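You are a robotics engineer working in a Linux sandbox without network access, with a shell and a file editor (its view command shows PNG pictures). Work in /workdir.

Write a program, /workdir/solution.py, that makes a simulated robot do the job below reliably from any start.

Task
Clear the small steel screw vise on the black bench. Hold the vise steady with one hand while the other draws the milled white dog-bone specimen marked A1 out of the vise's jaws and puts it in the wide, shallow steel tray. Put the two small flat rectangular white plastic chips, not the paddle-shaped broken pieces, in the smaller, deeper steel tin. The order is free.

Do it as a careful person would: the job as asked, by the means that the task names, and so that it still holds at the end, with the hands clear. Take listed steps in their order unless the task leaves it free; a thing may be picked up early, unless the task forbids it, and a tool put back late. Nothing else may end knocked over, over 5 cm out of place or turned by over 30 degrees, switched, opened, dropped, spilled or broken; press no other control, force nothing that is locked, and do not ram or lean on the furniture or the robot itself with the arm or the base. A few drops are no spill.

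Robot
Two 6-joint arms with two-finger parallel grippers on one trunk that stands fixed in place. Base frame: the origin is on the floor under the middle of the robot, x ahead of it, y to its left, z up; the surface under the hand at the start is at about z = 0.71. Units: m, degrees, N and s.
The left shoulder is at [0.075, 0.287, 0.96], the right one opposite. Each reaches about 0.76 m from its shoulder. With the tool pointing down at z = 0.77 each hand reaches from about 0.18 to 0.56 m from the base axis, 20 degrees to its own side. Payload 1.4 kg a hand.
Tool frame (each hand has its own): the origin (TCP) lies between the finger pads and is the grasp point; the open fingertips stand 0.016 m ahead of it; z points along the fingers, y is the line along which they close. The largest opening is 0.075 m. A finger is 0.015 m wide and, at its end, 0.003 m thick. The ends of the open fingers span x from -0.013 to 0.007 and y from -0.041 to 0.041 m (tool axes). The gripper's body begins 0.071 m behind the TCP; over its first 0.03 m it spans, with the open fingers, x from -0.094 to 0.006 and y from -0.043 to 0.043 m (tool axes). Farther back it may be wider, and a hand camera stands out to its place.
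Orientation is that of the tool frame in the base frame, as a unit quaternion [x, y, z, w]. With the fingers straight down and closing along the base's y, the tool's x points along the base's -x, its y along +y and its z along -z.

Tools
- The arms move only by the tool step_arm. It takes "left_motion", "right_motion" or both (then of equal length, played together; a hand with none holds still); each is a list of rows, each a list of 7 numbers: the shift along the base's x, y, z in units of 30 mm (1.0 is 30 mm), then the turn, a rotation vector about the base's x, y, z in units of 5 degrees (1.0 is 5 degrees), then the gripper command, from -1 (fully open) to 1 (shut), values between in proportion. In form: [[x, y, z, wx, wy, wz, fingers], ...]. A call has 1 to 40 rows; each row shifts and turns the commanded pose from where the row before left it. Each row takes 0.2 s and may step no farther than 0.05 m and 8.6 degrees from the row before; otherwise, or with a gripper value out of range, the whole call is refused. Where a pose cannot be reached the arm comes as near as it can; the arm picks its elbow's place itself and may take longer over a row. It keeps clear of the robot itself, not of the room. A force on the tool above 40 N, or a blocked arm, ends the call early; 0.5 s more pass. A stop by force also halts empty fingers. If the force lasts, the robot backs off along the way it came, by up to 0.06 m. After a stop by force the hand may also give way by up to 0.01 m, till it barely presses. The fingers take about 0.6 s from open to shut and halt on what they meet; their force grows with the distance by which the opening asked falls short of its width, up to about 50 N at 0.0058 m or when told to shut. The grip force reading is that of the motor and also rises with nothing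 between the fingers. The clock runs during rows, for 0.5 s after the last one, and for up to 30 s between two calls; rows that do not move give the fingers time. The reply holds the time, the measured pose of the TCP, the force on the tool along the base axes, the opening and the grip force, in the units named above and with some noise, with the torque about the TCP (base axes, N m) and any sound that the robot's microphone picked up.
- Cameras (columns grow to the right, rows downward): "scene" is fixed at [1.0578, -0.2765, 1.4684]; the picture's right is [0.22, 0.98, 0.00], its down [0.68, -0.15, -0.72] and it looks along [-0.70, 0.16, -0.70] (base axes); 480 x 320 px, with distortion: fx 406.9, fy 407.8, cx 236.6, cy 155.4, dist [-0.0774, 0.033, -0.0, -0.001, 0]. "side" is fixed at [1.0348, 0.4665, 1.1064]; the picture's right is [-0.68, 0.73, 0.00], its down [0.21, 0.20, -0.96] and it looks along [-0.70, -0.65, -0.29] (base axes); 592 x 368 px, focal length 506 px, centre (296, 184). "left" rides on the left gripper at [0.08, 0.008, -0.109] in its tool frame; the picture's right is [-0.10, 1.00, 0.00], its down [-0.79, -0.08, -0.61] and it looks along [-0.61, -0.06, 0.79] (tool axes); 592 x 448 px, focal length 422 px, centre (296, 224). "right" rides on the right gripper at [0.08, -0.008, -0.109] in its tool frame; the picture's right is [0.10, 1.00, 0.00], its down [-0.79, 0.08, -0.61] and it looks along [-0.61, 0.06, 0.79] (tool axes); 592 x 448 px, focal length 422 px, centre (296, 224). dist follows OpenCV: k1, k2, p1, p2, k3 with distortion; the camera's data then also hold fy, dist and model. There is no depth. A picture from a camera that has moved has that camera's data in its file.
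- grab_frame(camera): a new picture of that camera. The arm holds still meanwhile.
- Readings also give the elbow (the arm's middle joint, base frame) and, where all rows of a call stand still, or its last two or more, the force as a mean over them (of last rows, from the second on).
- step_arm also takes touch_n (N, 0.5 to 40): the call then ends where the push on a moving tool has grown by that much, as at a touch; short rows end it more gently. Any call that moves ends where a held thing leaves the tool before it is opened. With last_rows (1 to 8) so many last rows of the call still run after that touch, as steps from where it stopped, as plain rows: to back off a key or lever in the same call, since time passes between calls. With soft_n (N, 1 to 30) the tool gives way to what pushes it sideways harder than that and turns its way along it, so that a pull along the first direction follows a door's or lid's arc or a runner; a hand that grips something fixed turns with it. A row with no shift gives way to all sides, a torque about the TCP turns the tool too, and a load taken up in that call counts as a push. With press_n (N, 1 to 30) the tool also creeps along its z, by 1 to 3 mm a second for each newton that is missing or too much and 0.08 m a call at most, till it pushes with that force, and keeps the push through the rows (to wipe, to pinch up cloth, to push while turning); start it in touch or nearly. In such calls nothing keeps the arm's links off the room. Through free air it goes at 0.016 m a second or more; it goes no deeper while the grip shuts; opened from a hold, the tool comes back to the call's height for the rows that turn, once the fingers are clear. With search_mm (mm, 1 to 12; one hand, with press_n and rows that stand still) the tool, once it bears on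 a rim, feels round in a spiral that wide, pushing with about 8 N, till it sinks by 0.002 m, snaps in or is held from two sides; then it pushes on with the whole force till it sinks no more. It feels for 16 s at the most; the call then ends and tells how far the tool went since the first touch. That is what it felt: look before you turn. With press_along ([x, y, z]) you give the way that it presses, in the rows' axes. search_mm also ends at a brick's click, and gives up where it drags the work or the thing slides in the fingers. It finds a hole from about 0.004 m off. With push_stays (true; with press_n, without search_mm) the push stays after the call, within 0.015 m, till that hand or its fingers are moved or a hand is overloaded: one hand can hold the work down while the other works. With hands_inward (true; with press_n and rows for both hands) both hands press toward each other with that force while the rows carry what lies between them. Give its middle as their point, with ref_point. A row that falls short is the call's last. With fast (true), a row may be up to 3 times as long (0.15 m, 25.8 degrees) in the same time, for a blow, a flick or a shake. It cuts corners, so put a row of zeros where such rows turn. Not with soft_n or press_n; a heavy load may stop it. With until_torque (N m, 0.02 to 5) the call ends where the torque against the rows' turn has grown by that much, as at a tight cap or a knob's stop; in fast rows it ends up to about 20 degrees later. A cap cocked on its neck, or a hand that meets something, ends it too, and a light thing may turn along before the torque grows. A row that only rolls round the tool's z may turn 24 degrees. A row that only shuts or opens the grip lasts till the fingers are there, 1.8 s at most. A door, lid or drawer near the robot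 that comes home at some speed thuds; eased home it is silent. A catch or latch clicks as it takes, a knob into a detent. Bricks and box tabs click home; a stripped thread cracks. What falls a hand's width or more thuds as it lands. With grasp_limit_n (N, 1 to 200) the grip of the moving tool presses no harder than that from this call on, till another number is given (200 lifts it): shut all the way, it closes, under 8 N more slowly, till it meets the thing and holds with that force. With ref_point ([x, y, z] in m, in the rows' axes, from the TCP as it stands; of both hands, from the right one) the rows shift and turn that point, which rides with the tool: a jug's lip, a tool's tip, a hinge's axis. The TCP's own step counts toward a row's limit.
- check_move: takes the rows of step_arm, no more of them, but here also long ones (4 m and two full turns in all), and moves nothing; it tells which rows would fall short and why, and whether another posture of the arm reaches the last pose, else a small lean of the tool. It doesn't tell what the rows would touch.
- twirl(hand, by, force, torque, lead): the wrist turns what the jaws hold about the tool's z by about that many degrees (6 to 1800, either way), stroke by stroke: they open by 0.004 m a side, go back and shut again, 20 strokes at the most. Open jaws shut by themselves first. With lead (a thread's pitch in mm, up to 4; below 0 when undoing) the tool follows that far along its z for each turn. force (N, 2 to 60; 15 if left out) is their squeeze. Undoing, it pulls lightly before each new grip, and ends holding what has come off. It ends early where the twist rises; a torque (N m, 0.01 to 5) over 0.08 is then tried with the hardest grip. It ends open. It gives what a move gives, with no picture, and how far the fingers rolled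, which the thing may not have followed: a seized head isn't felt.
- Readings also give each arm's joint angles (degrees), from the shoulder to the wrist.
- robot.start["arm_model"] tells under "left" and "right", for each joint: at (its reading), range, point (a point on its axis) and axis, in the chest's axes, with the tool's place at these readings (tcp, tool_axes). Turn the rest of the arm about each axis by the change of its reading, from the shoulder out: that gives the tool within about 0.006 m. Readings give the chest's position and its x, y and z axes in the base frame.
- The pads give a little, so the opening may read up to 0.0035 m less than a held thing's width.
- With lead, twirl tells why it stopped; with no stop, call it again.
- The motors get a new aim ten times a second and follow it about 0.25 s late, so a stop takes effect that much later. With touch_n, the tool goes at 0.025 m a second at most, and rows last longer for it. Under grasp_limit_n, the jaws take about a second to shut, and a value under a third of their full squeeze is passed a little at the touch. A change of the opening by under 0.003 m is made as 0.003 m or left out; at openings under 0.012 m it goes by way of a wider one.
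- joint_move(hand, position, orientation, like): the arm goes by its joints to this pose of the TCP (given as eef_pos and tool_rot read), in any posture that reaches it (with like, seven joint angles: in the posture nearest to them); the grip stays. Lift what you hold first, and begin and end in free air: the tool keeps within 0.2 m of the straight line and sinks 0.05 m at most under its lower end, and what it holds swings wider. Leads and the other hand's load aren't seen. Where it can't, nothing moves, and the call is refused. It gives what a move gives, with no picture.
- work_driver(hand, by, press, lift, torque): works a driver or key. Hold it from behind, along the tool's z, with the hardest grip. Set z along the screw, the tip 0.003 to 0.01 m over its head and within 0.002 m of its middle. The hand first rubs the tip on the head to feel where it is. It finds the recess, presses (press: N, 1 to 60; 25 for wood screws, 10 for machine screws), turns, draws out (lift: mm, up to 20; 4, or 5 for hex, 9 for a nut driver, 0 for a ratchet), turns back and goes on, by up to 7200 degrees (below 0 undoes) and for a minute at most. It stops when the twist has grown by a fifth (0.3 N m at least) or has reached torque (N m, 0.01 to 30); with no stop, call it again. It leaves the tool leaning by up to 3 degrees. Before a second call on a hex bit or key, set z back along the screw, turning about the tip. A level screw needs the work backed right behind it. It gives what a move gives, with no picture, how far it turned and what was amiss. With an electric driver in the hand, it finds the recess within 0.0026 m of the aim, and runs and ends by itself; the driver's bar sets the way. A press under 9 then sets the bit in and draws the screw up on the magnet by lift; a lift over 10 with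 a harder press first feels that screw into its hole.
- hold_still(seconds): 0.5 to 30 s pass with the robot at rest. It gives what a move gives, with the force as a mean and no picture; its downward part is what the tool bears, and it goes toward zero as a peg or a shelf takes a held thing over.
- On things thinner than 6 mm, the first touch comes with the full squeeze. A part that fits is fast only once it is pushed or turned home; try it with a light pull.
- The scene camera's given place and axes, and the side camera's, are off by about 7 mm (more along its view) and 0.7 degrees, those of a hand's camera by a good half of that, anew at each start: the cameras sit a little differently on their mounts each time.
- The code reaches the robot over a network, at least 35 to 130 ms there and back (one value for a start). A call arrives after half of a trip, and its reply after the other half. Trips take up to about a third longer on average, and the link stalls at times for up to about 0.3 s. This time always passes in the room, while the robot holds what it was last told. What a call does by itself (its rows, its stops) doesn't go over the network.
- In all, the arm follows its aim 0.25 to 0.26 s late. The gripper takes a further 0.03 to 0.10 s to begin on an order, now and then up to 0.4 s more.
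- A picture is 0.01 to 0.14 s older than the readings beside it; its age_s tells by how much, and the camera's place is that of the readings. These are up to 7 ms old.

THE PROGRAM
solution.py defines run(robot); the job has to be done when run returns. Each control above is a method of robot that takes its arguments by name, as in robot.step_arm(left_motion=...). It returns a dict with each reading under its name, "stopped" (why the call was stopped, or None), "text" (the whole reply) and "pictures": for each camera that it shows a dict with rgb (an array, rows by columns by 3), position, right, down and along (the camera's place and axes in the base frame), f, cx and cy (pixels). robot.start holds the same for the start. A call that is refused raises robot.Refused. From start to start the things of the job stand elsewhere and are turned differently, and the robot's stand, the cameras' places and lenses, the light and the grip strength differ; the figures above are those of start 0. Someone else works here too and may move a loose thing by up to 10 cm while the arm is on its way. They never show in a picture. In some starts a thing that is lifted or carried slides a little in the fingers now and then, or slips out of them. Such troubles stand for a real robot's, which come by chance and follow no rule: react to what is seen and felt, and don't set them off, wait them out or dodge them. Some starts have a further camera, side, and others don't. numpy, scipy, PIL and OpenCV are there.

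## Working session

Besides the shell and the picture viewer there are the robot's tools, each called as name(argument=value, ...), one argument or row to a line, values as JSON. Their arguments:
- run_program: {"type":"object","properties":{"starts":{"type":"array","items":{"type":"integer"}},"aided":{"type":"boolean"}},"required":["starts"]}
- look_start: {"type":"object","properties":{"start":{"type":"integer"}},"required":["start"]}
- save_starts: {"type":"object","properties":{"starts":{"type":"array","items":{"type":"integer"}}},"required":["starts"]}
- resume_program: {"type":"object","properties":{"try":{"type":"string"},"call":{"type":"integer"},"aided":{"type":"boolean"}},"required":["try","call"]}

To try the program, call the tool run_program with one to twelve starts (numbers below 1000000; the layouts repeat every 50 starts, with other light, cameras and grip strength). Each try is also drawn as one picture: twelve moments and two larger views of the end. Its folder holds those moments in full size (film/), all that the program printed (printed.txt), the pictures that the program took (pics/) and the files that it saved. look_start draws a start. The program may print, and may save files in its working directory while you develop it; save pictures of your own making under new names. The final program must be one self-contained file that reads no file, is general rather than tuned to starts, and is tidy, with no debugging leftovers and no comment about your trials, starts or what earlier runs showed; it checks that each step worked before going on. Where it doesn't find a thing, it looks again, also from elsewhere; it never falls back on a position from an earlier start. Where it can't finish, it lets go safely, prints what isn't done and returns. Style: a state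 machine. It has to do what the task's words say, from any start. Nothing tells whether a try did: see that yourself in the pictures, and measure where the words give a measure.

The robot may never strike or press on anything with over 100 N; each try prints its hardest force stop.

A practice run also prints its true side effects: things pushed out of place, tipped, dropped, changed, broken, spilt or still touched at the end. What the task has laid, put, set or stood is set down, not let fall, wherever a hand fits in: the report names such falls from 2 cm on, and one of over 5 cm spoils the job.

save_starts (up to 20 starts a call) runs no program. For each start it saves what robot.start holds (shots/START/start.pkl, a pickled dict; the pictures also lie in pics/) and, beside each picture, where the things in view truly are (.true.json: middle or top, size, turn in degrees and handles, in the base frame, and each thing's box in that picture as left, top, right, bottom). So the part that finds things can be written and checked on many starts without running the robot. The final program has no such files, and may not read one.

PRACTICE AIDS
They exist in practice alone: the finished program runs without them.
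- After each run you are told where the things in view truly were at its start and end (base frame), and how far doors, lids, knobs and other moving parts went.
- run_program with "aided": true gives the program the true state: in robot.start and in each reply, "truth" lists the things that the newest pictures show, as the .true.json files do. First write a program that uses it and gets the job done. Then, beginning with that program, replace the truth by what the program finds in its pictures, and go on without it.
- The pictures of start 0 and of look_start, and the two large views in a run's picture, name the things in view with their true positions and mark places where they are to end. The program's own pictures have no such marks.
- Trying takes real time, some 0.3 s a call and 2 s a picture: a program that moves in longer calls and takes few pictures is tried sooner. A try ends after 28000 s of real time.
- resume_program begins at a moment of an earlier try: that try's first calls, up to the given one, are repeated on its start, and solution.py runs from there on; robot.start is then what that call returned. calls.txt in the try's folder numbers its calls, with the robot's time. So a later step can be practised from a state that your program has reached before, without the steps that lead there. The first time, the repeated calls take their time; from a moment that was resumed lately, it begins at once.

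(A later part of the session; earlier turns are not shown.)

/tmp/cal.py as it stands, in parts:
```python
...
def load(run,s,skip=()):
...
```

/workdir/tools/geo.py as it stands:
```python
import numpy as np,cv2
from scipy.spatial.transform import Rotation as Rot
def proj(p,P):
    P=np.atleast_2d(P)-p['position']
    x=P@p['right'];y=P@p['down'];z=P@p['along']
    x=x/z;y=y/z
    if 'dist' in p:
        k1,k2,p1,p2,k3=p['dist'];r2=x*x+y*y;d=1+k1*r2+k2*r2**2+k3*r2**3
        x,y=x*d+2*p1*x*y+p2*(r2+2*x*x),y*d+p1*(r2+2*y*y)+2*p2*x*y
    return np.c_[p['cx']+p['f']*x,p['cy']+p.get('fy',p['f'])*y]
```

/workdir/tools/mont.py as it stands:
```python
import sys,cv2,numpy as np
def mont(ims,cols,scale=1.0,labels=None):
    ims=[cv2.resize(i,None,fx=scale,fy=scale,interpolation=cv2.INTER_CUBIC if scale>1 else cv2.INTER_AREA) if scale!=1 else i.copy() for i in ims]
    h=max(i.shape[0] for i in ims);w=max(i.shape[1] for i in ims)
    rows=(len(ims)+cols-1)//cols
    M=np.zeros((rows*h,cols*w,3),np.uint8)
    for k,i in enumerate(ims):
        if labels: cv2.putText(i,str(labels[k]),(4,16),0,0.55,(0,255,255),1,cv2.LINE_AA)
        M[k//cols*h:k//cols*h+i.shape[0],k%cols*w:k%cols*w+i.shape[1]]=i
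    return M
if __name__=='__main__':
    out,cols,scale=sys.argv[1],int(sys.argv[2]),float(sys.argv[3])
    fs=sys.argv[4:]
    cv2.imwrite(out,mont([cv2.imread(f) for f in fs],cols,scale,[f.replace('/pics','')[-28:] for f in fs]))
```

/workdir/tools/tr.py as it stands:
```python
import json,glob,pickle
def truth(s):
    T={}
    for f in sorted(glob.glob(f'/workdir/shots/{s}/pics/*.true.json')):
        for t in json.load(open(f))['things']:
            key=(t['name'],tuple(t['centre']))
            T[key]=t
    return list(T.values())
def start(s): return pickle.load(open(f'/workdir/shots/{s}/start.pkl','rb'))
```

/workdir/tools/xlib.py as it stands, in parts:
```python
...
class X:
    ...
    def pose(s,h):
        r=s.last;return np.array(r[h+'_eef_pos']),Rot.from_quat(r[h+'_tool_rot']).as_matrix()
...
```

```bash
cd /workdir && cat tools/edge.py tools/cal.py; cat /tmp/c3.py; cat solution.py | tail -60
```

```text
import numpy as np,cv2
from scipy.spatial.transform import Rotation as Rot
from geo import proj
def rect(x0,x1,y0,y1): return np.array([[x0,y0],[x1,y0],[x1,y1],[x0,y1]],float)
def rrect(a,b,r,n=4):
    P=[]
    for k,(sx,sy) in enumerate([(1,1),(-1,1),(-1,-1),(1,-1)]):
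        t=np.pi/2*(k+np.linspace(0,1,n+1));P+=list(np.c_[sx*(a/2-r)+r*np.cos(t),sy*(b/2-r)+r*np.sin(t)])
    return np.array(P)
def circ(x,y,r,n=16):
    t=np.arange(n)*2*np.pi/n;r=r/np.cos(np.pi/n)**.67;return np.c_[x+r*np.cos(t),y+r*np.sin(t)]
def samples(poly,z,counts):
    P=[];T=[]
    for a,b,n in zip(poly,np.roll(poly,-1,0),counts):
        t=(np.arange(n)+.5)/n
        if n>2:t=.5+(t-.5)*.9
        P+=list(a+np.outer(t,b-a));T+=[(b-a)/np.linalg.norm(b-a)]*n
    P=np.c_[P,np.full(len(P),z)];T=np.c_[T,np.zeros(len(T))]
    return P,T
def counts(poly,sp): return [max(1,int(round(np.linalg.norm(b-a)/sp))) for a,b in zip(poly,np.roll(poly,-1,0))]
def hidden(P,c,B):
    d=(c-P)[:,None,:];o=P[:,None,:]
    with np.errstate(all='ignore'):
        t0=(B[:,:3]-B[:,3:]-o)/d;t1=(B[:,:3]+B[:,3:]-o)/d
    lo=np.minimum(t0,t1).max(2);hi=np.maximum(t0,t1).min(2)
    return ((hi>np.maximum(lo,0)+.008)&(lo<1)).any(1)
def gray(p):
    if 'g' not in p: p['g']=cv2.GaussianBlur(p['rgb'].astype(np.float32).mean(2),(0,0),.6)
    return p['g']
def measure(p,u,n,R):
    s=np.arange(-R-1,R+1.01,.5);t=n[:,::-1]*[1,-1];g=gray(p);pr=0
    for k in(-1,0,1):
        X=(u[:,None]+s[:,None]*n[:,None]+k*t[:,None]).astype(np.float32)
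        pr=pr+cv2.remap(g,X[...,0],X[...,1],cv2.INTER_LINEAR,borderMode=cv2.BORDER_REPLICATE)/3
    d=(pr[:,2:]-pr[:,:-2]);s=s[1:-1]
    pk=(d[:,1:-1]>=d[:,2:])&(d[:,1:-1]>=d[:,:-2]);sc=np.where(pk,np.minimum(d[:,1:-1],35)*np.exp(-.7*(s[1:-1]/R)**2),-1)
    k=sc.argmax(1)+1;i=np.arange(len(u));a,b,c=d[i,k-1],d[i,k],d[i,k+1]
    off=s[k]+.5*np.clip(.5*(a-c)/np.minimum(a-2*b+c,-1e-3),-.5,.5)
    return off,np.where(sc.max(1)>0,b,0)
def moved(p,d,piv=None):
    c=dict(p);R=Rot.from_rotvec(d[3:6]).as_matrix();piv=p['position'] if piv is None else piv
    c['position']=piv+R@(p['position']-piv)+d[:3]
    for k in('right','down','along'):c[k]=R@p[k]
    return c
def fingermask(p,tcp,R,w):
    m=np.zeros(p['rgb'].shape[:2],np.uint8)
    for s in(1,-1):
        for A in([(.006,0,.016),(-.006,0,.016),(.006,.003,.016),(.006,.011,-.012),(-.035,0,-.012),(.006,0,-.012)],[(.006,.011,-.012),(-.035,0,-.012),(.006,0,-.012),(.006,.027,-.046),(-.09,0,-.046),(.006,0,-.046),(.006,.027,-.06),(.006,0,-.06)],[(.006,-.05,-.05),(.006,.027,-.05),(-.09,-.05,-.046),(-.09,.027,-.046),(.006,-.05,-.09),(.006,.027,-.09)]):
            A=np.array(A);A[:,1]=s*(A[:,1]+w/2)
            cv2.fillConvexPoly(m,cv2.convexHull(proj(p,tcp+A@R.T).astype(np.int32)),1)
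    return cv2.dilate(m,np.ones((25,25),np.uint8))
def place(P,T,c,yaw):
    R=Rot.from_euler('z',yaw,degrees=True).as_matrix();return P@R.T+c,T@R.T
def imnormal(c,P,T):
    u=proj(c,P);t=proj(c,P+1e-3*T)-u;t/=np.linalg.norm(t,axis=1)[:,None]
    return u,np.c_[t[:,1],-t[:,0]]
import sys;sys.path.insert(0,'tools')
from edge import *;from kin import box;from tr import *;from mont import mont
import pickle
from scipy.optimize import least_squares
PAR=dict(px0=-8,px1=37,py0=-54.5,py1=54.5,pz=14,bx0=-7,bx1=8.5,by0=-18,by1=22,bz=43,jx0=9,jx1=36,jz=44,fy0=-9.5,fy1=.5,my0=4.5,my1=24,kx0=7,kx1=37,ky0=46,ky1=54.5,kz=45,ox=21,oy=-31.5,oz=44,orad=11,tl=200,tw=130,trad=12,tz=35,nl=120,nw=90,nrad=12,nz=50,cl=30,cw=18,sw=15,sl=100)
def vise(p):
    L=[(rect(p['px0'],p['px1'],p['py0'],p['py1']),p['pz'],[30,0,0,0][1:]+[0]),]
    L=[(rect(p['px0'],p['px1'],p['py0'],p['py1']),p['pz'],[12,30,12,30]),(rect(p['bx0'],p['bx1'],p['by0'],p['by1']),p['bz'],[5,0,5,12]),(rect(p['jx0'],p['jx1'],p['fy0'],p['fy1']),p['jz'],[8,3,8,0]),(rect(p['jx0'],p['jx1'],p['my0'],p['my1']),p['jz'],[8,6,8,0]),(rect(p['kx0'],p['kx1'],p['ky0'],p['ky1']),p['kz'],[9,3,9,3]),(circ(p['ox'],p['oy'],p['orad']),p['oz'],[1]*16)]
    S=[samples(*l) for l in L];return np.vstack([s[0] for s in S])/1e3,np.vstack([s[1] for s in S])
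VB=np.array([box(-9,38,-20,26,15,44),box(6,38,44,56,15,45),box(-37,-7,-12,16,16,44),box(9,33,-43,-20,15,44),box(17,27,24,64,25,35),box(9,35,64,90,17,43)])
def world(p,T,V,withv=True):
    out=[]
    P,Tt=vise(p);out.append((P+V,Tt,'v'))
    for t in T:
        c=np.r_[t['centre'][:2],.71]
        if t['name']=='plastic offcut': P,Tt=samples(rect(-p['cl']/2,p['cl']/2,-p['cw']/2,p['cw']/2),4,[8,5,8,5]);k='c'
        elif t['name']=='steel sample tray': P,Tt=samples(rrect(p['tl'],p['tw'],p['trad']),p['tz'],([1]*4+[25]+[1]*4+[16])*2);k='t'
        elif t['name']=='scrap tin': P,Tt=samples(rrect(p['nl'],p['nw'],p['nrad']),p['nz'],([1]*4+[18]+[1]*4+[12])*2);k='n'
        else: continue
        out.append((*place(P/1e3,Tt,c,t['yaw']),k))
    for x,y in[(.113,-.018),(.144,-.003),(.181,-.015)]:
        P,Tt=samples(rect(-p['sw']/2,p['sw']/2,-p['sl']/2,p['sl']/2),1.5,[5,16,5,16]);out.append((P/1e3+V+[x,y,0],Tt,'s'))
    return np.vstack([o[0] for o in out]),np.vstack([o[1] for o in out]),np.concatenate([[o[2]]*len(o[0]) for o in out])
def corr(v,par,R):
    c=moved(v['p'],v['d'],v['tcp']);P,T,K=world(par,v['T'],v['V'])
    u,n=imnormal(c,P,T)
    ok=((P-c['position'])@c['along']>.05)&(u[:,0]>3)&(u[:,1]>3)&(u[:,0]<588)&(u[:,1]<444)
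    i=np.where(ok)[0];i=i[v['mask'][u[i,1].astype(int),u[i,0].astype(int)]==0]
    top=(K[i]=='v')&(P[i,2]>.74)
    i=i[top|~hidden(P[i]-v['V'],c['position']-v['V'],VB)]
    if v.get('nov'): i=i[K[i]!='v']
    out=np.cross(T[i],[0,0,1]);front=((c['position']-P[i])*out).sum(1)>0
    i=i[~(front&(K[i]=='c'))]
    if len(i)==0: return i,u[i],n[i],0
    off,g=measure(v['p'],u[i],n[i],R);k=g>10
    return i[k],u[i][k]+off[k,None]*n[i][k],n[i][k],len(i)
def fit(v,par,Rs=(20,14,9,6,4,3,2.5)):
    for R in Rs:
        i,u,n,N=corr(v,par,R)
        if len(i)<8: return 0
        P=world(par,v['T'],v['V'])[0][i]
        f=lambda d:np.r_[((proj(moved(v['p'],d,v['tcp']),P)-u)*n).sum(1),d/[.02,.02,.02,.15,.15,.15]]
        r=least_squares(f,v['d'],loss='cauchy',f_scale=max(R/5,.5),x_scale=[1,1,1,5,5,5],max_nfev=12);v['d']=r.x
    v['cov']=np.linalg.inv(r.jac.T@r.jac)*.5**2
    v['n']=(np.abs(r.fun)<1).sum();return v['n']/max(N,1)
def load(run,s,skip=()):
    T=truth(s);V=np.r_[[t for t in T if t['name']=='lower grip'][0]['centre'][:2],.71];out=[]
    for k,L in enumerate(pickle.load(open(f'runs/{run}/log.pkl','rb'))):
        if len(L)==2: r=L[0];h,p=list(L[1]['pictures'].items())[0]
        else: r,h,p=L[:3]
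        if h not in('left','right'):continue
        tcp=np.array(r[h+'_eef_pos']);R=Rot.from_quat(r[h+'_tool_rot']).as_matrix()
        out.append(dict(k=k,run=run,h=h,p=p,tcp=tcp,R=R,q=np.delete(r[h+'_joint angles'],2),F=r[h+'_contact_force'],T=T,V=V,d=np.zeros(6),mask=fingermask(p,tcp,R,r[h+'_grip_width']),nov=k in skip))
    return out
def draw(v,par):
    im=v['p']['rgb'][...,::-1].copy();c=moved(v['p'],v['d'],v['tcp']);P=world(par,v['T'],v['V'])[0];P=P[(P-c['position'])@c['along']>.05]
    im[v['mask']>0]//=2
    for u in proj(c,P):
        if abs(u).max()<2000:cv2.circle(im,(int(u[0]*8),int(u[1]*8)),8,(0,0,255),-1,cv2.LINE_AA,3)
    return im
def fitall(Vs,par):
    rng=np.random.default_rng(0);prev={}
    for v in Vs:
        best=(-1,)
        for t in range(25):
            v['d']=prev[v['h']].copy() if t==0 and v['h'] in prev else prev.get(v['h'],0)*(t%2)+rng.normal(size=6)*[.004,.004,.004,.035,.035,.035]
            s=fit(v,par)
            if s>best[0]:best=(s,v['d'].copy(),v.get('cov'),v.get('n',0))
            if s>.7 and v['n']>60:break
        v['s'],v['d'],v['cov'],v['n']=best
        if v['s']>.6 and v['n']>100:prev[v['h']]=v['d']
        print(v['k'],v['h'],round(v['s'],2),v['n'],np.round(v['d'][:3]*1e3,1),np.round(np.degrees(v['d'][3:]),2),v['q'],flush=True)
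if __name__=='__main__':
    np.set_printoptions(suppress=True,linewidth=200)
    Vs=load('004_start0',0)+load('005_start23',23,range(21,26))
    fitall(Vs,PAR);pickle.dump(Vs,open('/tmp/Vs.pkl','wb'))
    cv2.imwrite('v/a.png',mont([draw(v,PAR) for v in Vs[:12]],4,.8))
import sys;sys.path.insert(0,'tools')
from cal import *;from kin import ik,SIDE
np.set_printoptions(suppress=True,linewidth=200,precision=2)
Vs,par=pickle.load(open('/tmp/Vs2.pkl','rb'))
def jac(v):
    h=v['h'];q,st,K=ik(h,v['tcp'],v['R']);K={k:a[0] for k,a in K.items()};n=K['n']
    ax=[(np.array([0,0,1.]),np.array([.06,.3*SIDE[h],0])),(n,K['S']),(n,K['E']),(n,K['P']),(K['up'],K['W']),(v['R'][:,2],K['W'])]
    J=np.array([np.r_[np.cross(a,v['tcp']-p),a] for a,p in ax]).T
    masses=[((K['S']+K['E'])/2,1.3),((K['E']+K['P'])/2,1.0),(K['W'],.8),(v['tcp']-v['R']@[.044,0,.09],.7)]
    tau=np.array([sum(m*np.cross(c-p,[0,0,-9.8])@a for c,m in masses[k:]) for (a,p),k in zip(ax,(0,0,1,2,2,3))])
    M=np.zeros((6,6));M[:3,:3]=v['R'];M[3:,3:]=v['R']
    return J,M,tau
for run in('004_start0','005_start23'):
  for h in('left','right'):
    G=[v for v in Vs if v['run']==run and v['h']==h]
    for name in('tool','joint','joint+sag'):
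        A=[];b=[];pri=[]
        for v in G:
            J,M,tau=jac(v);L=np.linalg.cholesky(np.linalg.inv(v['cov']+np.diag(np.array([.001]*3+[.003]*3)**2))).T
            a={'tool':M,'joint':np.c_[M,J],'joint+sag':np.c_[M,J,(J*tau)[:,1:4]]}[name];v['a']=a
            A.append(L@a);b.append(L@v['d'])
        sg={'tool':[.01]*3+[.1]*3,'joint':[.003]*3+[.006]*3+[.02,.02,.02,.05,.05,.08],'joint+sag':[.003]*3+[.006]*3+[.02,.02,.02,.05,.05,.08]+[.003,.003,.02]}[name]
        x=np.linalg.lstsq(np.vstack(A+[np.diag(1/np.array(sg))]),np.r_[np.concatenate(b),np.zeros(len(sg))],rcond=None)[0]
        E=np.array([v['d']-v['a']@x for v in G])*([1e3]*3+[57.3]*3)
        print(run,h,name,len(G),'rms',np.sqrt((E**2).mean(0)),'mount',x[:3]*1e3,np.degrees(x[3:]))
        if name=='joint+sag' and len(G)>5:
            for v,e in zip(G,E):print('     ',v['k'],e,np.sqrt(np.diag(v['cov']))*([1e3]*3+[57.3]*3),v['F'])
import numpy as np, pickle, time
from scipy.spatial.transform import Rotation as Rot
def tool(yaw=0,tilt=0,az=0):
    R0=np.diag([-1.,1,-1])
    a=np.radians(az)
    return Rot.from_rotvec(np.radians(tilt)*np.array([np.sin(a),-np.cos(a),0])).as_matrix()@Rot.from_euler('z',yaw,degrees=True).as_matrix()@R0
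class X:
    def __init__(s,robot): s.robot=robot;s.last=robot.start;s.log=[];s.g={'left':-1,'right':-1}
    def pose(s,h):
        r=s.last;return np.array(r[h+'_eef_pos']),Rot.from_quat(r[h+'_tool_rot']).as_matrix()
    def rows(s,h,p,R,g,n=None):
        p0,R0=s.pose(h);d=np.array(p)-p0;w=Rot.from_matrix(R@R0.T).as_rotvec(degrees=True)
        n=n or int(max(np.linalg.norm(d)/0.03,np.linalg.norm(w)/7))+1
        return [list(d/n/0.03)+list(w/n/5)+[g]]*n
    def go(s,h,p,R,g=None,n=None,**k):
        if g is not None: s.g[h]=g
        g=s.g[h]
        r=s.robot.step_arm(**{h+'_motion':s.rows(h,p,R,g,n)+[[0]*6+[g]]},**k);s.last=r
        p1,R1=s.pose(h)
        print(h,np.round(p,3),'err',np.round(p1-p,4),np.round(Rot.from_matrix(R1@R.T).as_rotvec(degrees=True),1),r['stopped'],r[h+'_contact_force'],r[h+'_joint angles'],r[h+'_grip_width'],r['clock'])
        return r
    def grab(s,c):
        r=s.robot.grab_frame(camera=c);s.log.append((dict(s.last,pictures=None),c,r['pictures'][c],r.get('truth')));return r
    def save(s): pickle.dump(s.log,open('log.pkl','wb'))
def run(robot):
    x=X(robot)
    for h,sg in (('right',-1),('left',1)):
        x.go(h,[0.22,sg*0.42,0.93],tool(sg*100),-1);x.grab(h)
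        x.go(h,[0.22,sg*0.42,0.93],tool(sg*100),0);x.grab(h)
    x.save()
    h='left'
    if robot.start['left_eef_pos'][0]>0:
        c=[t for t in robot.start['truth'] if t['name']=='lower grip'][0]['centre']
        P=np.array([c[0]-0.11,c[1]+0.17,0.80]) if 0 else np.array([0.45,0.0,0.80])
        R=tool(-30,10,-30)
        x.go(h,[0.35,0.2,0.88],R);x.go(h,P,R,-0.0)
        def step(d,n=1,**k):
            p0=x.pose(h)[0]
            r=robot.step_arm(left_motion=[list(np.array(d)/30/n)+[0,0,0,0]]*n,**k);x.last=r
            print(d,n,k,'moved',np.round((x.pose(h)[0]-p0)*1e3,1),'at',r['left_eef_pos'],r['left_contact_force'],r['stopped'],r['clock'])
        for d in [(0,0,0),(0,0,3),(0,0,3),(0,0,3),(0,0,3),(0,0,3),(0,0,-3),(0,0,-3),(0,0,-3),(0,0,-3),(0,0,-3),(0,0,0),(3,0,0),(3,0,0),(3,0,0),(-3,0,0),(-3,0,0),(-3,0,0),(-3,0,0),(0,3,0),(0,3,0),(0,-3,0),(0,-3,0),(0,-3,0)]: step(d)
        step((0,0,-40),4);step((0,0,-10),2)
        for i in range(8): step((0,0,-5),1)
        step((0,0,30),3);step((0,0,-50),10,touch_n=4);step((0,0,0));step((0,0,30),3);step((0,0,-50),10,touch_n=8);step((0,0,0));step((0,0,30),3)
        step((0,0,-22),3);step((0,0,0),8,press_n=3);step((0,0,0));step((0,0,30),3)
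```

View /workdir/start0/pics/000_scene.png

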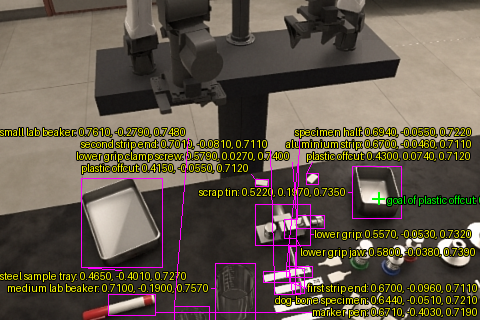

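```bash
cd /workdir && ls v | head -80; ls runs/004_start0 runs/004_start0/pics; cat /tmp/f.py; cat start0/pics/000_scene.json; ls start0/pics; python3 -c "
import sys;sys.path.insert(0,'tools')
from tr import *
for t in truth(0): print(t)
" | cut -c1-330
```

```text
a.png
b.png
runs/004_start0:
calls.txt
film
film.png
log.pkl
pics
printed.txt
solution.py

runs/004_start0/pics:
000_left.json
000_left.png
000_right.json
000_right.png
000_scene.json
000_scene.png
000_side.json
000_side.png
002_right.json
002_right.png
009_right.json
009_right.png
011_right.json
011_right.png
012_side.json
012_side.png
014_right.json
014_right.png
017_right.json
017_right.png
019_right.json
019_right.png
023_left.json
023_left.png
026_left.json
026_left.png
027_side.json
027_side.png
029_left.json
029_left.png
030_right.json
030_right.png
import sys;sys.path.insert(0,'tools')
from kin import *
np.set_printoptions(precision=3,suppress=True,linewidth=220)
rng=np.random.default_rng(0)
LO=np.array([-148,-88,16,-86,4,-115]);HI=np.array([173,118,175,86,176,115])
def randR(N,c0,mis,maxtilt=68):
    c=np.array(c0,float)+0*np.zeros((N,1));v=rng.normal(size=(N,3));v-=(v*c).sum(1)[:,None]*c;v/=np.linalg.norm(v,axis=1)[:,None]
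    a=np.radians(mis)*np.sqrt(rng.random(N));c=c*np.cos(a)[:,None]+v*np.sin(a)[:,None];c*=rng.choice([-1,1],N)[:,None]
    d=np.array([0,0,-1.])+c[:,2:]*c;d/=np.linalg.norm(d,axis=1)[:,None];t=np.radians(rng.uniform(-maxtilt,maxtilt,N))
    z=d*np.cos(t)[:,None]+np.cross(c,d)*np.sin(t)[:,None]
    return np.stack([np.cross(c,z),c,z],2),np.degrees(a)
def cands(h,V,pt,R,depth,w,nmax=1500):
    p=V+pt+(depth-.016)*R[:,:,2]
    q,st,_=ik(h,p,R);i=np.where((st<-.003)&((q>LO)&(q<HI)).all(1))[0][:6000]
    if not len(i):return i,None,None,None,None
    q,st,C,r=spheres(h,p[i],R[i],w)
    D=boxd(C-V,r,VISE).min(2);D=np.minimum(D,C[:,:,2]-.71-r)
    fing=D[:,:36].min(1);body=D[:,36:].min(1)
    g=np.where((fing>.003)&(body>.008))[0][:nmax]
    return i[g],C[g],r,q[g],np.minimum(fing,body)[g]
def pair(CA,rA,CB,rB):
    CA=CA[:,10:].astype(np.float32);CB=CB[:,10:].astype(np.float32);rr=(rA[10:,None]+rB[None,10:]).astype(np.float32)
    best=np.zeros((len(CA),len(CB)),np.float32);B=CB.reshape(-1,3);b2=(B*B).sum(1)
    for i,a in enumerate(CA):
        d=np.sqrt(np.maximum((a*a).sum(1)[:,None]+b2-2*a@B.T,0)).reshape(len(a),len(CB),-1)-rr[:,None,:]
        best[i]=d.min((0,2))
    return best
def desc(R): return np.array([np.degrees(np.arccos(-R[2,2])),np.degrees(np.arctan2(R[1,2],R[0,2])),np.degrees(np.arcsin(R[2,1]))]).round(0)
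N=300000;U=lambda a,b:rng.uniform(a,b,N);O=np.ones(N)
take,hold=sys.argv[1:3];MIS=float(sys.argv[3])
for vx in(.607,):
  for vy in(-.053,-.003,.047):
    V=np.array([vx,vy,.71])
    R,mis=randR(N,[.07,.997,0],MIS);pt=np.c_[U(.066,.11),.003*O,U(.01,.015)]
    i,C,r,q,cl=cands(take,V,pt,R,.004,.016,300)
    print(vx,vy,len(i))
    if not len(i):continue
    lam=U(-1.1,1.1);az=U(0,np.pi)
    fam={'stem':(np.c_[U(-.033,-.018),.002*O,.03*O],np.c_[0*O,np.cos(lam),np.sin(lam)],20,.036,.006),
     'brkx':(np.c_[.0225*O,.05*O,U(.025,.04)],[1,0,0],25,.042,.004),
     'brky':(np.c_[U(.009,.035),.05*O,U(.03,.041)],[0,1,0],25,.02,.003),
     'plate':(np.c_[.0145*O,U(-.052,.052),U(.007,.011)],[1,0,0],20,.056,.003),
     'post':(np.c_[.022*O,-.031*O,U(.03,.04)],np.c_[np.cos(az),np.sin(az),0*O],25,.033,.004),
     'knob':(np.c_[.022*O,U(.076,.086),.03*O],np.c_[np.cos(lam),0*O,np.sin(lam)],20,.036,.006)}
    for n,(pt2,c0,m,w,dep) in fam.items():
        R2,m2=randR(N,c0,m);j,C2,r2,q2,cl2=cands(hold,V,pt2,R2,dep,w,300)
        if not len(j):continue
        P=pair(C,r,C2,r2);a,b=np.unravel_index(P.argmax(),P.shape)
        if P.max()>-.01:print('   ',n,len(j),P.max().round(3),'take',pt[i[a]][0].round(3),desc(R[i[a]]),mis[i[a]].round(),'hold',pt2[j[b]],desc(R2[j[b]]),m2[j[b]].round(),q2[b][5].round())
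{"position": [1.0578, -0.2765, 1.4684], "right": [0.2215, 0.9752, 0.0], "down": [0.6784, -0.1541, -0.7184], "along": [-0.7005, 0.1591, -0.6957], "f": 406.9, "cx": 236.6, "cy": 155.4, "fy": 407.8, "dist": [-0.0774, 0.033, -0.0, -0.001, 0], "model": "radial", "age_s": 0.05}000_left.json
000_left.png
000_right.json
000_right.png
000_scene.json
000_scene.png
000_side.json
000_side.png
{'name': 'lower grip', 'centre': [0.557, -0.053, 0.732], 'size': [0.109, 0.045, 0.074], 'yaw': -90.0, 'tilt': 90, 'foot_top_z': [0.71, 0.755], 'box': [220, 262, 284, 312]}
{'name': 'dog-bone specimen', 'centre': [0.644, -0.051, 0.721], 'size': [0.002, 0.02, 0.05], 'yaw': -94.0, 'tilt': 89, 'foot_top_z': [0.71, 0.731], 'box': [203, 298, 232, 317]}
{'name': 'steel sample tray', 'centre': [0.465, -0.401, 0.727], 'size': [0.2, 0.13, 0.035], 'yaw': 15.0, 'tilt': 0, 'foot_top_z': [0.71, 0.745], 'box': [125, 190, 229, 242]}
{'name': 'plastic offcut', 'centre': [0.415, -0.055, 0.712], 'size': [0.03, 0.018, 0.004], 'yaw': 65.0, 'tilt': 0, 'foot_top_z': [0.71, 0.714], 'box': [310, 258, 326, 268]}
{'name': 'scrap tin', 'centre': [0.522, 0.197, 0.735], 'size': [0.12, 0.09, 0.05], 'yaw': 163.0, 'tilt': 0, 'foot_top_z': [0.71, 0.76], 'box': [358, 292, 471, 368]}
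{'name': 'plastic offcut', 'centre': [0.43, 0.074, 0.712], 'size': [0.03, 0.018, 0.004], 'yaw': 125.0, 'tilt': 0, 'foot_top_z': [0.71, 0.714], 'box': [364, 286, 383, 295]}
{'name': 'lower grip jaw', 'centre': [0.58, -0.038, 0.739], 'moves': 'slides', 'axis': [0.0, -1.0, 0.0], 'now': 0.002, 'shut_open': [0.0, 0.006], 'box': [245, 273, 267, 299]}
{'name': 'lower grip clamp screw', 'centre': [0.579, 0.027, 0.74], 'handles': [[0.579, 0.03, 0.74]], 'moves': 'turns', 'axis': [0.0, -1.0, 0.0], 'pivot': [0.579, 0.03, 0.74], 'now': 480.0, 'shut_open': [0.0, 1320.0], 'box': [259, 284, 298, 310]}
{'name': 'medium lab beaker', 'centre': [0.71, -0.19, 0.757], 'size': [0.075, 0.071, 0.095], 'yaw': -80.0, 'tilt': 0, 'foot_top_z': [0.71, 0.805], 'box': [95, 233, 149, 310]}
{'name': 'first strip end', 'centre': [0.67, -0.096, 0.711], 'moves': 'turns', 'axis': [-1.0, 0.0, 0.0], 'pivot': [0.67, -0.071, 0.711], 'now': 0.0, 'shut_open': [0.0, 90.0], 'box': [171, 303, 198, 317]}
{'name': 'marker pen', 'centre': [0.671, -0.403, 0.719], 'size': [0.018, 0.017, 0.121], 'yaw': -176.0, 'tilt': 90, 'foot_top_z': [0.708, 0.729], 'box': [77, 239, 97, 258]}
{'name': 'aluminium strip', 'centre': [0.67, -0.046, 0.711], 'size': [0.05, 0.015, 0.002], 'yaw': -90.0, 'tilt': 0, 'foot_top_z': [0.71, 0.712], 'box': [195, 315, 221, 334]}
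{'name': 'second strip end', 'centre': [0.701, -0.081, 0.711], 'moves': 'turns', 'axis': [-1.0, 0.0, 0.0], 'pivot': [0.701, -0.056, 0.711], 'now': 0.0, 'shut_open': [0.0, 90.0]}
{'name': 'specimen half', 'centre': [0.694, -0.055, 0.722], 'size': [0.002, 0.02, 0.05], 'yaw': -94.0, 'tilt': 89, 'foot_top_z': [0.711, 0.732], 'box': [171, 314, 203, 335]}
{'name': 'small lab beaker', 'centre': [0.761, -0.279, 0.748], 'size': [0.06, 0.057, 0.076], 'yaw': -120.0, 'tilt': 0, 'foot_top_z': [0.71, 0.786], 'box': [42, 240, 87, 299]}
```

```bash
cd /workdir && python3 tools/mont.py v/a.png 3 0.9 runs/004_start0/pics/0{02,09,11,14,17,19}_right.png runs/004_start0/pics/0{23,26,29}_left.png; ls runs/005_start23/pics/*.png | wc -l
```

```text
30
```

View /workdir/v/a.png

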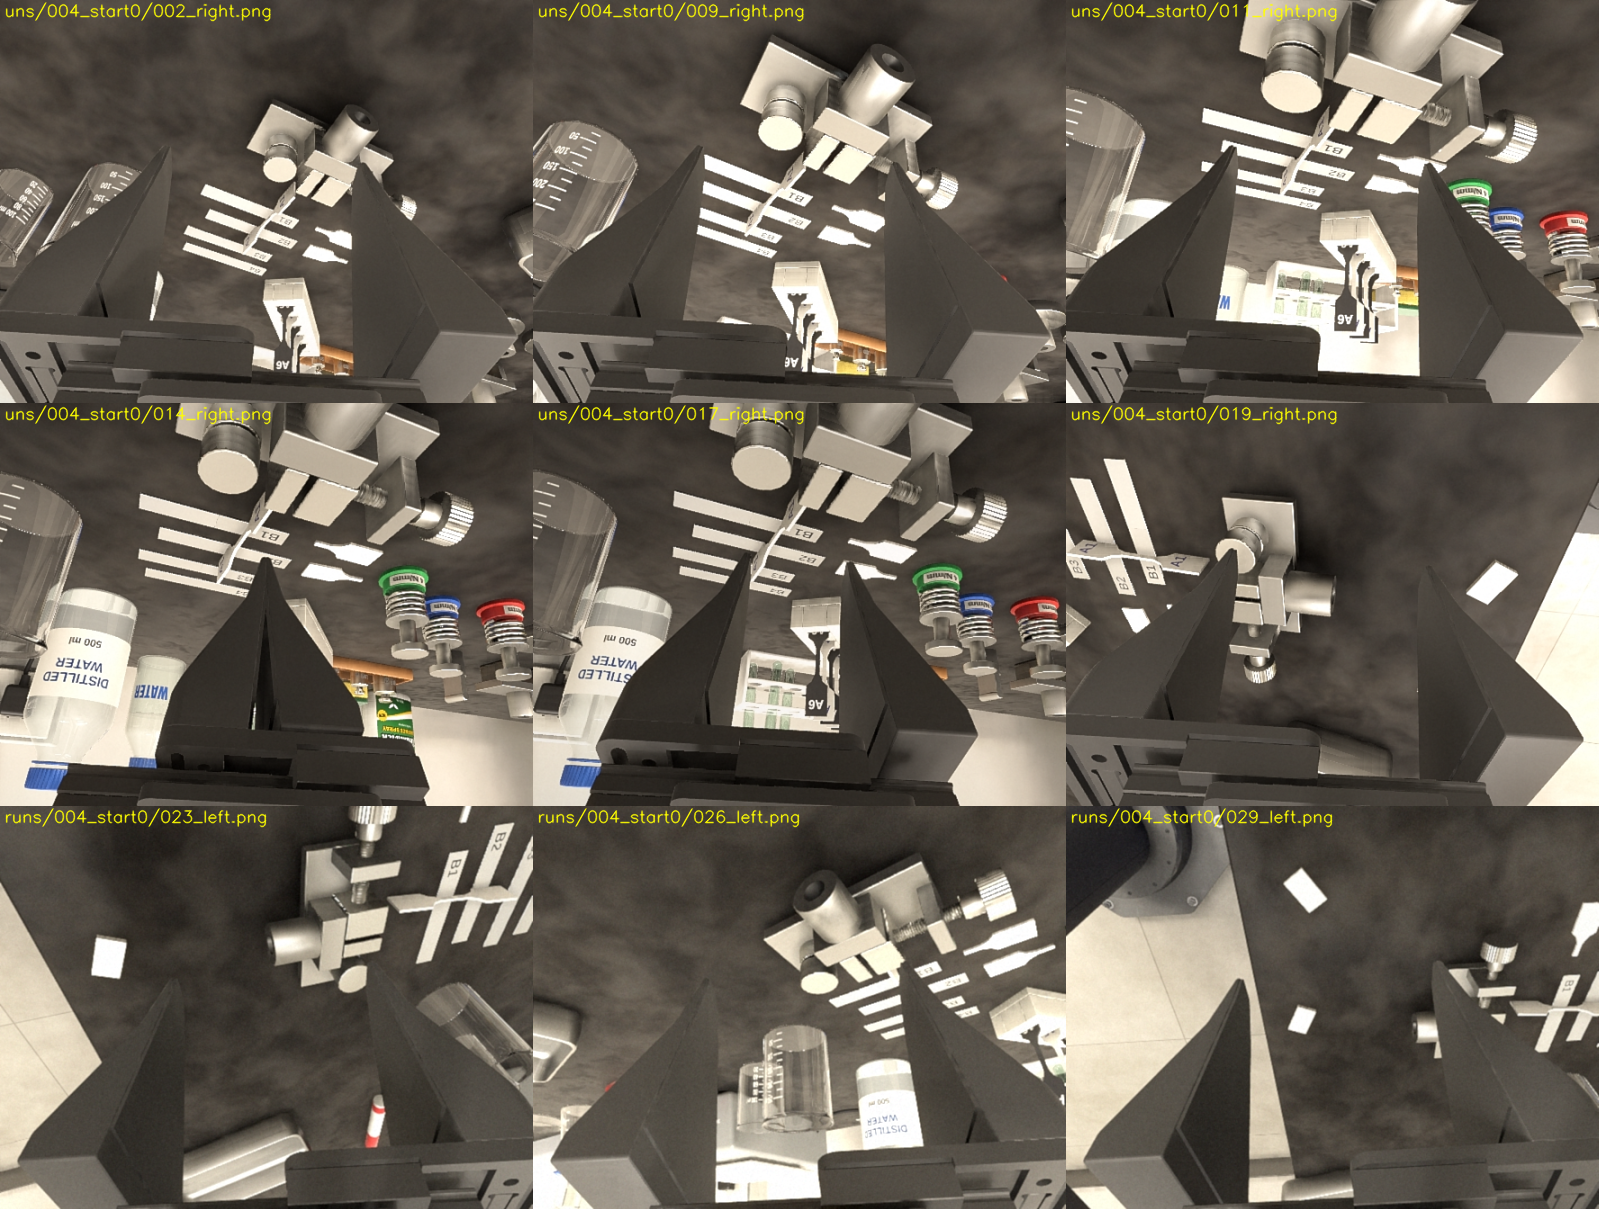

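```bash
mkdir -p /workdir/src && cd /workdir && cat > src/a_model.py <<'EOF'
"""Clears the screw vise: the specimen goes into the tray, the two chips into the tin.

The things are found by fitting their outlines to the camera pictures. The same fits feed a
Kalman filter that learns how far each arm truly is from its readings. Grips are chosen by
sampling hand poses against an arm model, and a state machine carries them out and checks them.
Lengths are in metres and angles in radians unless a name or comment says otherwise.
"""
from collections import Counter, namedtuple

import cv2
import numpy as np
from scipy.spatial.transform import Rotation

BENCH = 0.71
UP = np.array([0.0, 0.0, 1.0])
HANDS = ("left", "right")
SIDE = {"left": 1, "right": -1}
OTHER = {"left": "right", "right": "left"}
DEG = np.pi / 180

Pose = namedtuple("Pose", "p R")


def unit(v):
    return v / np.maximum(np.linalg.norm(v, axis=-1, keepdims=True), 1e-9)


def dot(a, b):
    return (a * b).sum(-1)


def turn(vector):
    """Rotation matrix (or matrices) of a rotation vector."""
    return Rotation.from_rotvec(vector).as_matrix()


def turn_between(start, end):
    """Rotation vector that takes one orientation to another."""
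    return Rotation.from_matrix(end @ np.swapaxes(start, -1, -2)).as_rotvec()


def heading(angle):
    return np.stack([np.cos(angle), np.sin(angle), 0 * angle], -1)


def wrap(angle, period=2 * np.pi):
    return (angle + period / 2) % period - period / 2


def shifted(pose, shift):
    return Pose(pose.p + shift, pose.R)


def pick(poses, index):
    return Pose(poses.p[index], poses.R[index])


def to_base(pose, points):
    """Points given in the frame of a pose (or of many poses), in the base frame."""
    return points @ np.swapaxes(pose.R, -1, -2) + pose.p[..., None, :]


# ---------------------------------------------------------------------------------- the robot

UPPER_ARM, FOREARM, WRIST_LINK = 0.264, np.hypot(0.245, 0.06), 0.074
FOREARM_BEND = np.arctan2(0.06, 0.245)
SHOULDER_OFFSET = 0.02
WRIST_TO_TCP = np.array([0.044, 0.0, 0.1663])
JOINT_LOW = np.array([-140, -80, 14, -85, 6, -113]) * DEG
JOINT_HIGH = np.array([165, 112, 168, 85, 174, 113]) * DEG
FINGERTIP = 0.016
WIDEST = 0.075
CAMERA_PLACE = {hand: np.array([0.08, 0.008 * side, -0.109]) for hand, side in SIDE.items()}
CAMERA_AIM = unit(np.array([-0.40, 0.0, 0.92]))

# Spheres (x, y, z, radius in the tool frame) that cover one shut finger, and the rest of a hand.
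FINGER = np.array([(x, r, z, r) for z, r, row in (
    (0.014, 0.002, (0.004, -0.004)), (0.007, 0.003, (0.003, -0.004, -0.011)),
    (-0.002, 0.0045, (0.002, -0.009, -0.019)), (-0.014, 0.0065, (0.0, -0.015, -0.029)),
    (-0.028, 0.009, (-0.002, -0.022, -0.042)), (-0.046, 0.012, (-0.005, -0.03, -0.052)),
    (-0.054, 0.012, (-0.08,))) for x in row])
PALM = np.array([(x, y, -0.068, 0.014) for x in (-0.008, -0.032, -0.056, -0.08)
                 for y in (-0.029, 0.0, 0.029)])
HOUSING = np.array([(-0.082, 0, -0.095, 0.017), (0.087, 0, -0.118, 0.021)]
                   + [(-0.044, 0, z, 0.031) for z in (-0.095, -0.12, -0.145, -0.17, -0.19)]
                   + [(x, 0, -0.118, 0.007) for x in (0.0, 0.02, 0.04, 0.06)])
FINGER_COUNT = 2 * len(FINGER)


def shoulder(hand):
    return np.array([0.06, 0.3 * SIDE[hand], 0.96])


def forward(hand, q):
    """Tool pose at joint angles q, with the elbow, the two wrist points and the wrist's axis."""
    side = SIDE[hand]
    swing, lift, bend, pitch, yaw, roll = np.moveaxis(q, -1, 0)[..., None]
    out = heading(-side * swing[..., 0])
    across = np.cross(UP, out)

    def in_plane(angle):
        return out * np.sin(angle) + UP * np.cos(angle)

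    elbow = shoulder(hand) + SHOULDER_OFFSET * out + UPPER_ARM * in_plane(lift)
    first = elbow + FOREARM * in_plane(lift + bend - FOREARM_BEND)
    link = in_plane(lift + bend + pitch)
    second = first + WRIST_LINK * link
    axis = np.cross(link, across)
    z = link * np.sin(yaw) - side * across * np.cos(yaw)
    y = np.cross(axis, z) * np.cos(roll) - side * axis * np.sin(roll)
    R = np.stack([np.cross(y, z), y, z], -1)
    return Pose(second + R @ WRIST_TO_TCP, R), (elbow, first, second, axis)


def inverse(hand, pose):
    """Joint angles for a tool pose, and how much reach is to spare (below 0: not reachable)."""
    side = SIDE[hand]
    wrist = pose.p - pose.R @ WRIST_TO_TCP - shoulder(hand)
    swing = np.arctan2(wrist[..., 1], wrist[..., 0])
    out = heading(swing)
    across = np.cross(UP, out)
    x, y, z = np.moveaxis(pose.R, -1, 0)
    link = unit(z - across * dot(z, across)[..., None])
    axis = np.cross(link, across)
    first = wrist - SHOULDER_OFFSET * out - WRIST_LINK * link
    span = np.linalg.norm(first, axis=-1)

    def corner(a, b, opposite):
        return np.arccos(np.clip((a * a + b * b - opposite ** 2) / (2 * a * b), -1, 1))

    lift = np.arctan2(dot(first, out), first[..., 2]) - corner(UPPER_ARM, span, FOREARM)
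    bend = np.pi - corner(UPPER_ARM, FOREARM, span) + FOREARM_BEND
    pitch = wrap(np.arctan2(dot(link, out), link[..., 2]) - lift - bend)
    yaw = np.pi / 2 + side * np.arcsin(np.clip(dot(z, across), -1, 1))
    roll = -side * np.arctan2(dot(y, axis), -dot(x, axis))
    q = np.stack([-side * swing, lift, bend, pitch, yaw, roll], -1)
    slack = np.minimum(q - JOINT_LOW, JOINT_HIGH - q)[..., [0, 1, 3, 4, 5]].min(-1)
    return q, np.minimum(UPPER_ARM + FOREARM - span, 0.2 * slack)


def arm_spheres(hand, pose, opening):
    """Centres and radii of the spheres that cover fingers, hand and forearm, in that order."""
    finger = FINGER + [0, opening / 2, 0, 0]
    local = np.vstack([finger, finger * [1, -1, 1, 1], PALM, HOUSING])
    elbow, first, second, axis = forward(hand, inverse(hand, pose)[0])[1]
    links = [second + 0.062 * axis, 0.6 * first + 0.4 * second + 0.05 * axis]
    links += [first + (elbow - first) * share for share in np.linspace(0, 1, 6)]
    centres = np.concatenate([to_base(pose, local[:, :3]), np.stack(links, -2)], -2)
    return centres, np.r_[local[:, 3], 0.036, 0.035, [0.043] * 6]

EOF
cat > /tmp/t.py <<'EOF'
exec(open('/workdir/src/a_model.py').read())
import sys,pickle;sys.path.insert(0,'tools');import kin
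np.set_printoptions(precision=4,suppress=True,linewidth=200)
rng=np.random.default_rng(0)
for h in HANDS:
    q=rng.uniform([-.8,0,.4,-1,.5,-1.9],[.8,1,1.6,1,2.5,1.9],(1000,6));P,_=forward(h,q);q2,sp=inverse(h,P)
    print(np.percentile(abs(q-q2).max(1),[50,95]),np.percentile(abs(np.degrees(q)-kin.ik(h,P.p,P.R)[0]).max(1),[50,95]))
for L in pickle.load(open('runs/005_start23/log.pkl','rb'))[:25:4]:
    r=L[0]
    for h in HANDS:
        P=Pose(np.array(r[h+'_eef_pos']),Rotation.from_quat(r[h+'_tool_rot']).as_matrix())
        print(np.degrees(inverse(h,P)[0])-np.delete(r[h+'_joint angles'],2), arm_spheres(h,P,.03)[0].shape)
EOF
python3 /tmp/t.py
```

```text
[0. 0.] [0. 0.]
[0. 0.] [0. 0.]
[-0.0709 -0.0374  0.0731 -0.0597 -0.0018  0.0704] (67, 3)
[ 0.0324 -0.0592  0.0061  0.0094  0.0118  0.0041] (67, 3)
[-0.0273  0.0073 -0.036   0.0286 -0.0245 -0.0229] (67, 3)
[ 0.0462 -0.0473 -0.0095  0.0131  0.0118  0.0179] (67, 3)
[ 0.081  -0.0028 -0.0862  0.077   0.0999  0.1255] (67, 3)
[ 0.0117 -0.1822  0.3159 -0.1826  0.001   0.0018] (67, 3)
[ 0.1034  0.0044 -0.0329  0.0033  0.1165  0.0478] (67, 3)
[-0.0073 -0.0156  0.0291  0.0358 -0.0802 -0.059 ] (67, 3)
[ 0.0238 -0.0011  0.0448 -0.0145  0.0415  0.0804] (67, 3)
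[ 0.0091 -0.049   0.0129  0.0755 -0.0259 -0.006 ] (67, 3)
[ 0.0121  0.0324 -0.0248 -0.0142  0.1586  0.1247] (67, 3)
[ 0.0008 -0.0144 -0.0006 -0.0458 -0.0259 -0.0143] (67, 3)
[ 0.0173  0.0758 -0.0302 -0.004   0.0395 -0.0031] (67, 3)
[-0.0163  0.0362  0.0008  0.0152 -0.0438 -0.0307] (67, 3)
```

```bash
cd /workdir && cat > tools/collect.py <<'EOF'
import pickle
def tool_turn(yaw,tilt,lean):
    return Rotation.from_euler("ZYX",np.stack([yaw,-tilt,lean],-1)).as_matrix()@np.diag([-1.,1,-1])
AIM=unit(np.array([-.454,0,.891]))
def run(robot):
    rng=np.random.default_rng(0);log=[];S={'r':robot.start}
    def rp(h): return Pose(np.array(S['r'][h+'_eef_pos']),Rotation.from_quat(S['r'][h+'_tool_rot']).as_matrix())
    def rows(h,goal,g=-1):
        a=rp(h);qa=inverse(h,a)[0];qb=inverse(h,goal)[0]
        for n in range(1,39):
            t=np.linspace(0,1,n+1)[:,None];P=forward(h,qa+(qb-qa)*t)[0]
            P.p[:,2]=np.maximum(P.p[:,2],a.p[2]+(goal.p[2]-a.p[2])*t[:,0])
            d=np.diff(P.p,axis=0);w=turn_between(P.R[:-1],P.R[1:])
            if np.linalg.norm(d,axis=1).max()<.045 and np.linalg.norm(w,axis=1).max()<8*DEG:break
        return np.c_[d/.03,w/DEG/5,np.full(n,g)].tolist()
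    def go(g=-1,**goals):
        R={h:rows(h,p,g) for h,p in goals.items()};n=max(map(len,R.values()))+1
        S['r']=robot.step_arm(**{h+'_motion':r+[[0]*6+[g]]*(n-len(r)) for h,r in R.items()})
        for h,p in goals.items(): print(h,n,np.round((rp(h).p-p.p)*1e3),np.round(turn_between(p.R,rp(h).R)/DEG,1),S['r']['stopped'],S['r']['clock'])
    def grab(c,tag):
        r=robot.grab_frame(camera=c);log.append((dict(S['r'],pictures=None),c,r['pictures'][c],r.get('truth'),tag))
    def viewpoint(h,target,dist,az=None,off=25):
        N=4000;d=target-shoulder(h);a0=np.arctan2(d[1],d[0]);az=a0 if az is None else az
        want=heading(np.array(az))*np.sin(off*DEG)-UP*np.cos(off*DEG)
        yaw=rng.uniform(-100,100,N)*DEG;tilt=rng.uniform(-25,40,N)*DEG;lean=rng.uniform(-25,25,N)*DEG
        R=tool_turn(a0+yaw,tilt,lean);ray=R@AIM;P=Pose(target-dist*ray-R@CAMERA_PLACE[h],R)
        q,sp=inverse(h,P)
        c=dot(ray-want,ray-want)+.3*(tilt**2+lean**2)+.02*yaw**2+100*np.maximum(.02-sp,0)+100*np.maximum(.82-P.p[:,2],0)
        return pick(P,c.argmin())
    park={h:Pose(np.array([.22,.42*s,.93]),tool_turn(100*DEG*s,0,0)) for h,s in SIDE.items()}
    go(**park)
    for c in('left','right','scene','side'):
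        if c in robot.start['pictures']:grab(c,'park')
    T={}
    for L in [robot.start['truth']]+[l[3] for l in log]:
        for t in L or []:T[t['name'],round(t['centre'][0],2),round(t['centre'][1],2)]=t
    def at(n): return [np.r_[t['centre'][:2],.72] for t in T.values() if t['name']==n]
    V=at('lower grip')[0]
    for p in at('steel sample tray'):go(right=viewpoint('right',p,.36));grab('right','tray')
    go(right=viewpoint('right',V+[.05,0,0],.33,60*DEG,35));grab('right','vise')
    go(right=viewpoint('right',V+[.1,0,0],.26,45*DEG,35));grab('right','specimen')
    go(right=park['right'],left=viewpoint('left',at('scrap tin')[0],.33));grab('left','tin')
    go(left=viewpoint('left',V,.32));grab('left','vise')
    for p in at('plastic offcut'):go(left=viewpoint('left',p,.26));grab('left','chip')
    pickle.dump(log,open('log.pkl','wb'))
EOF
cat src/a_model.py tools/collect.py > solution.py
```

```text
(no output)
```

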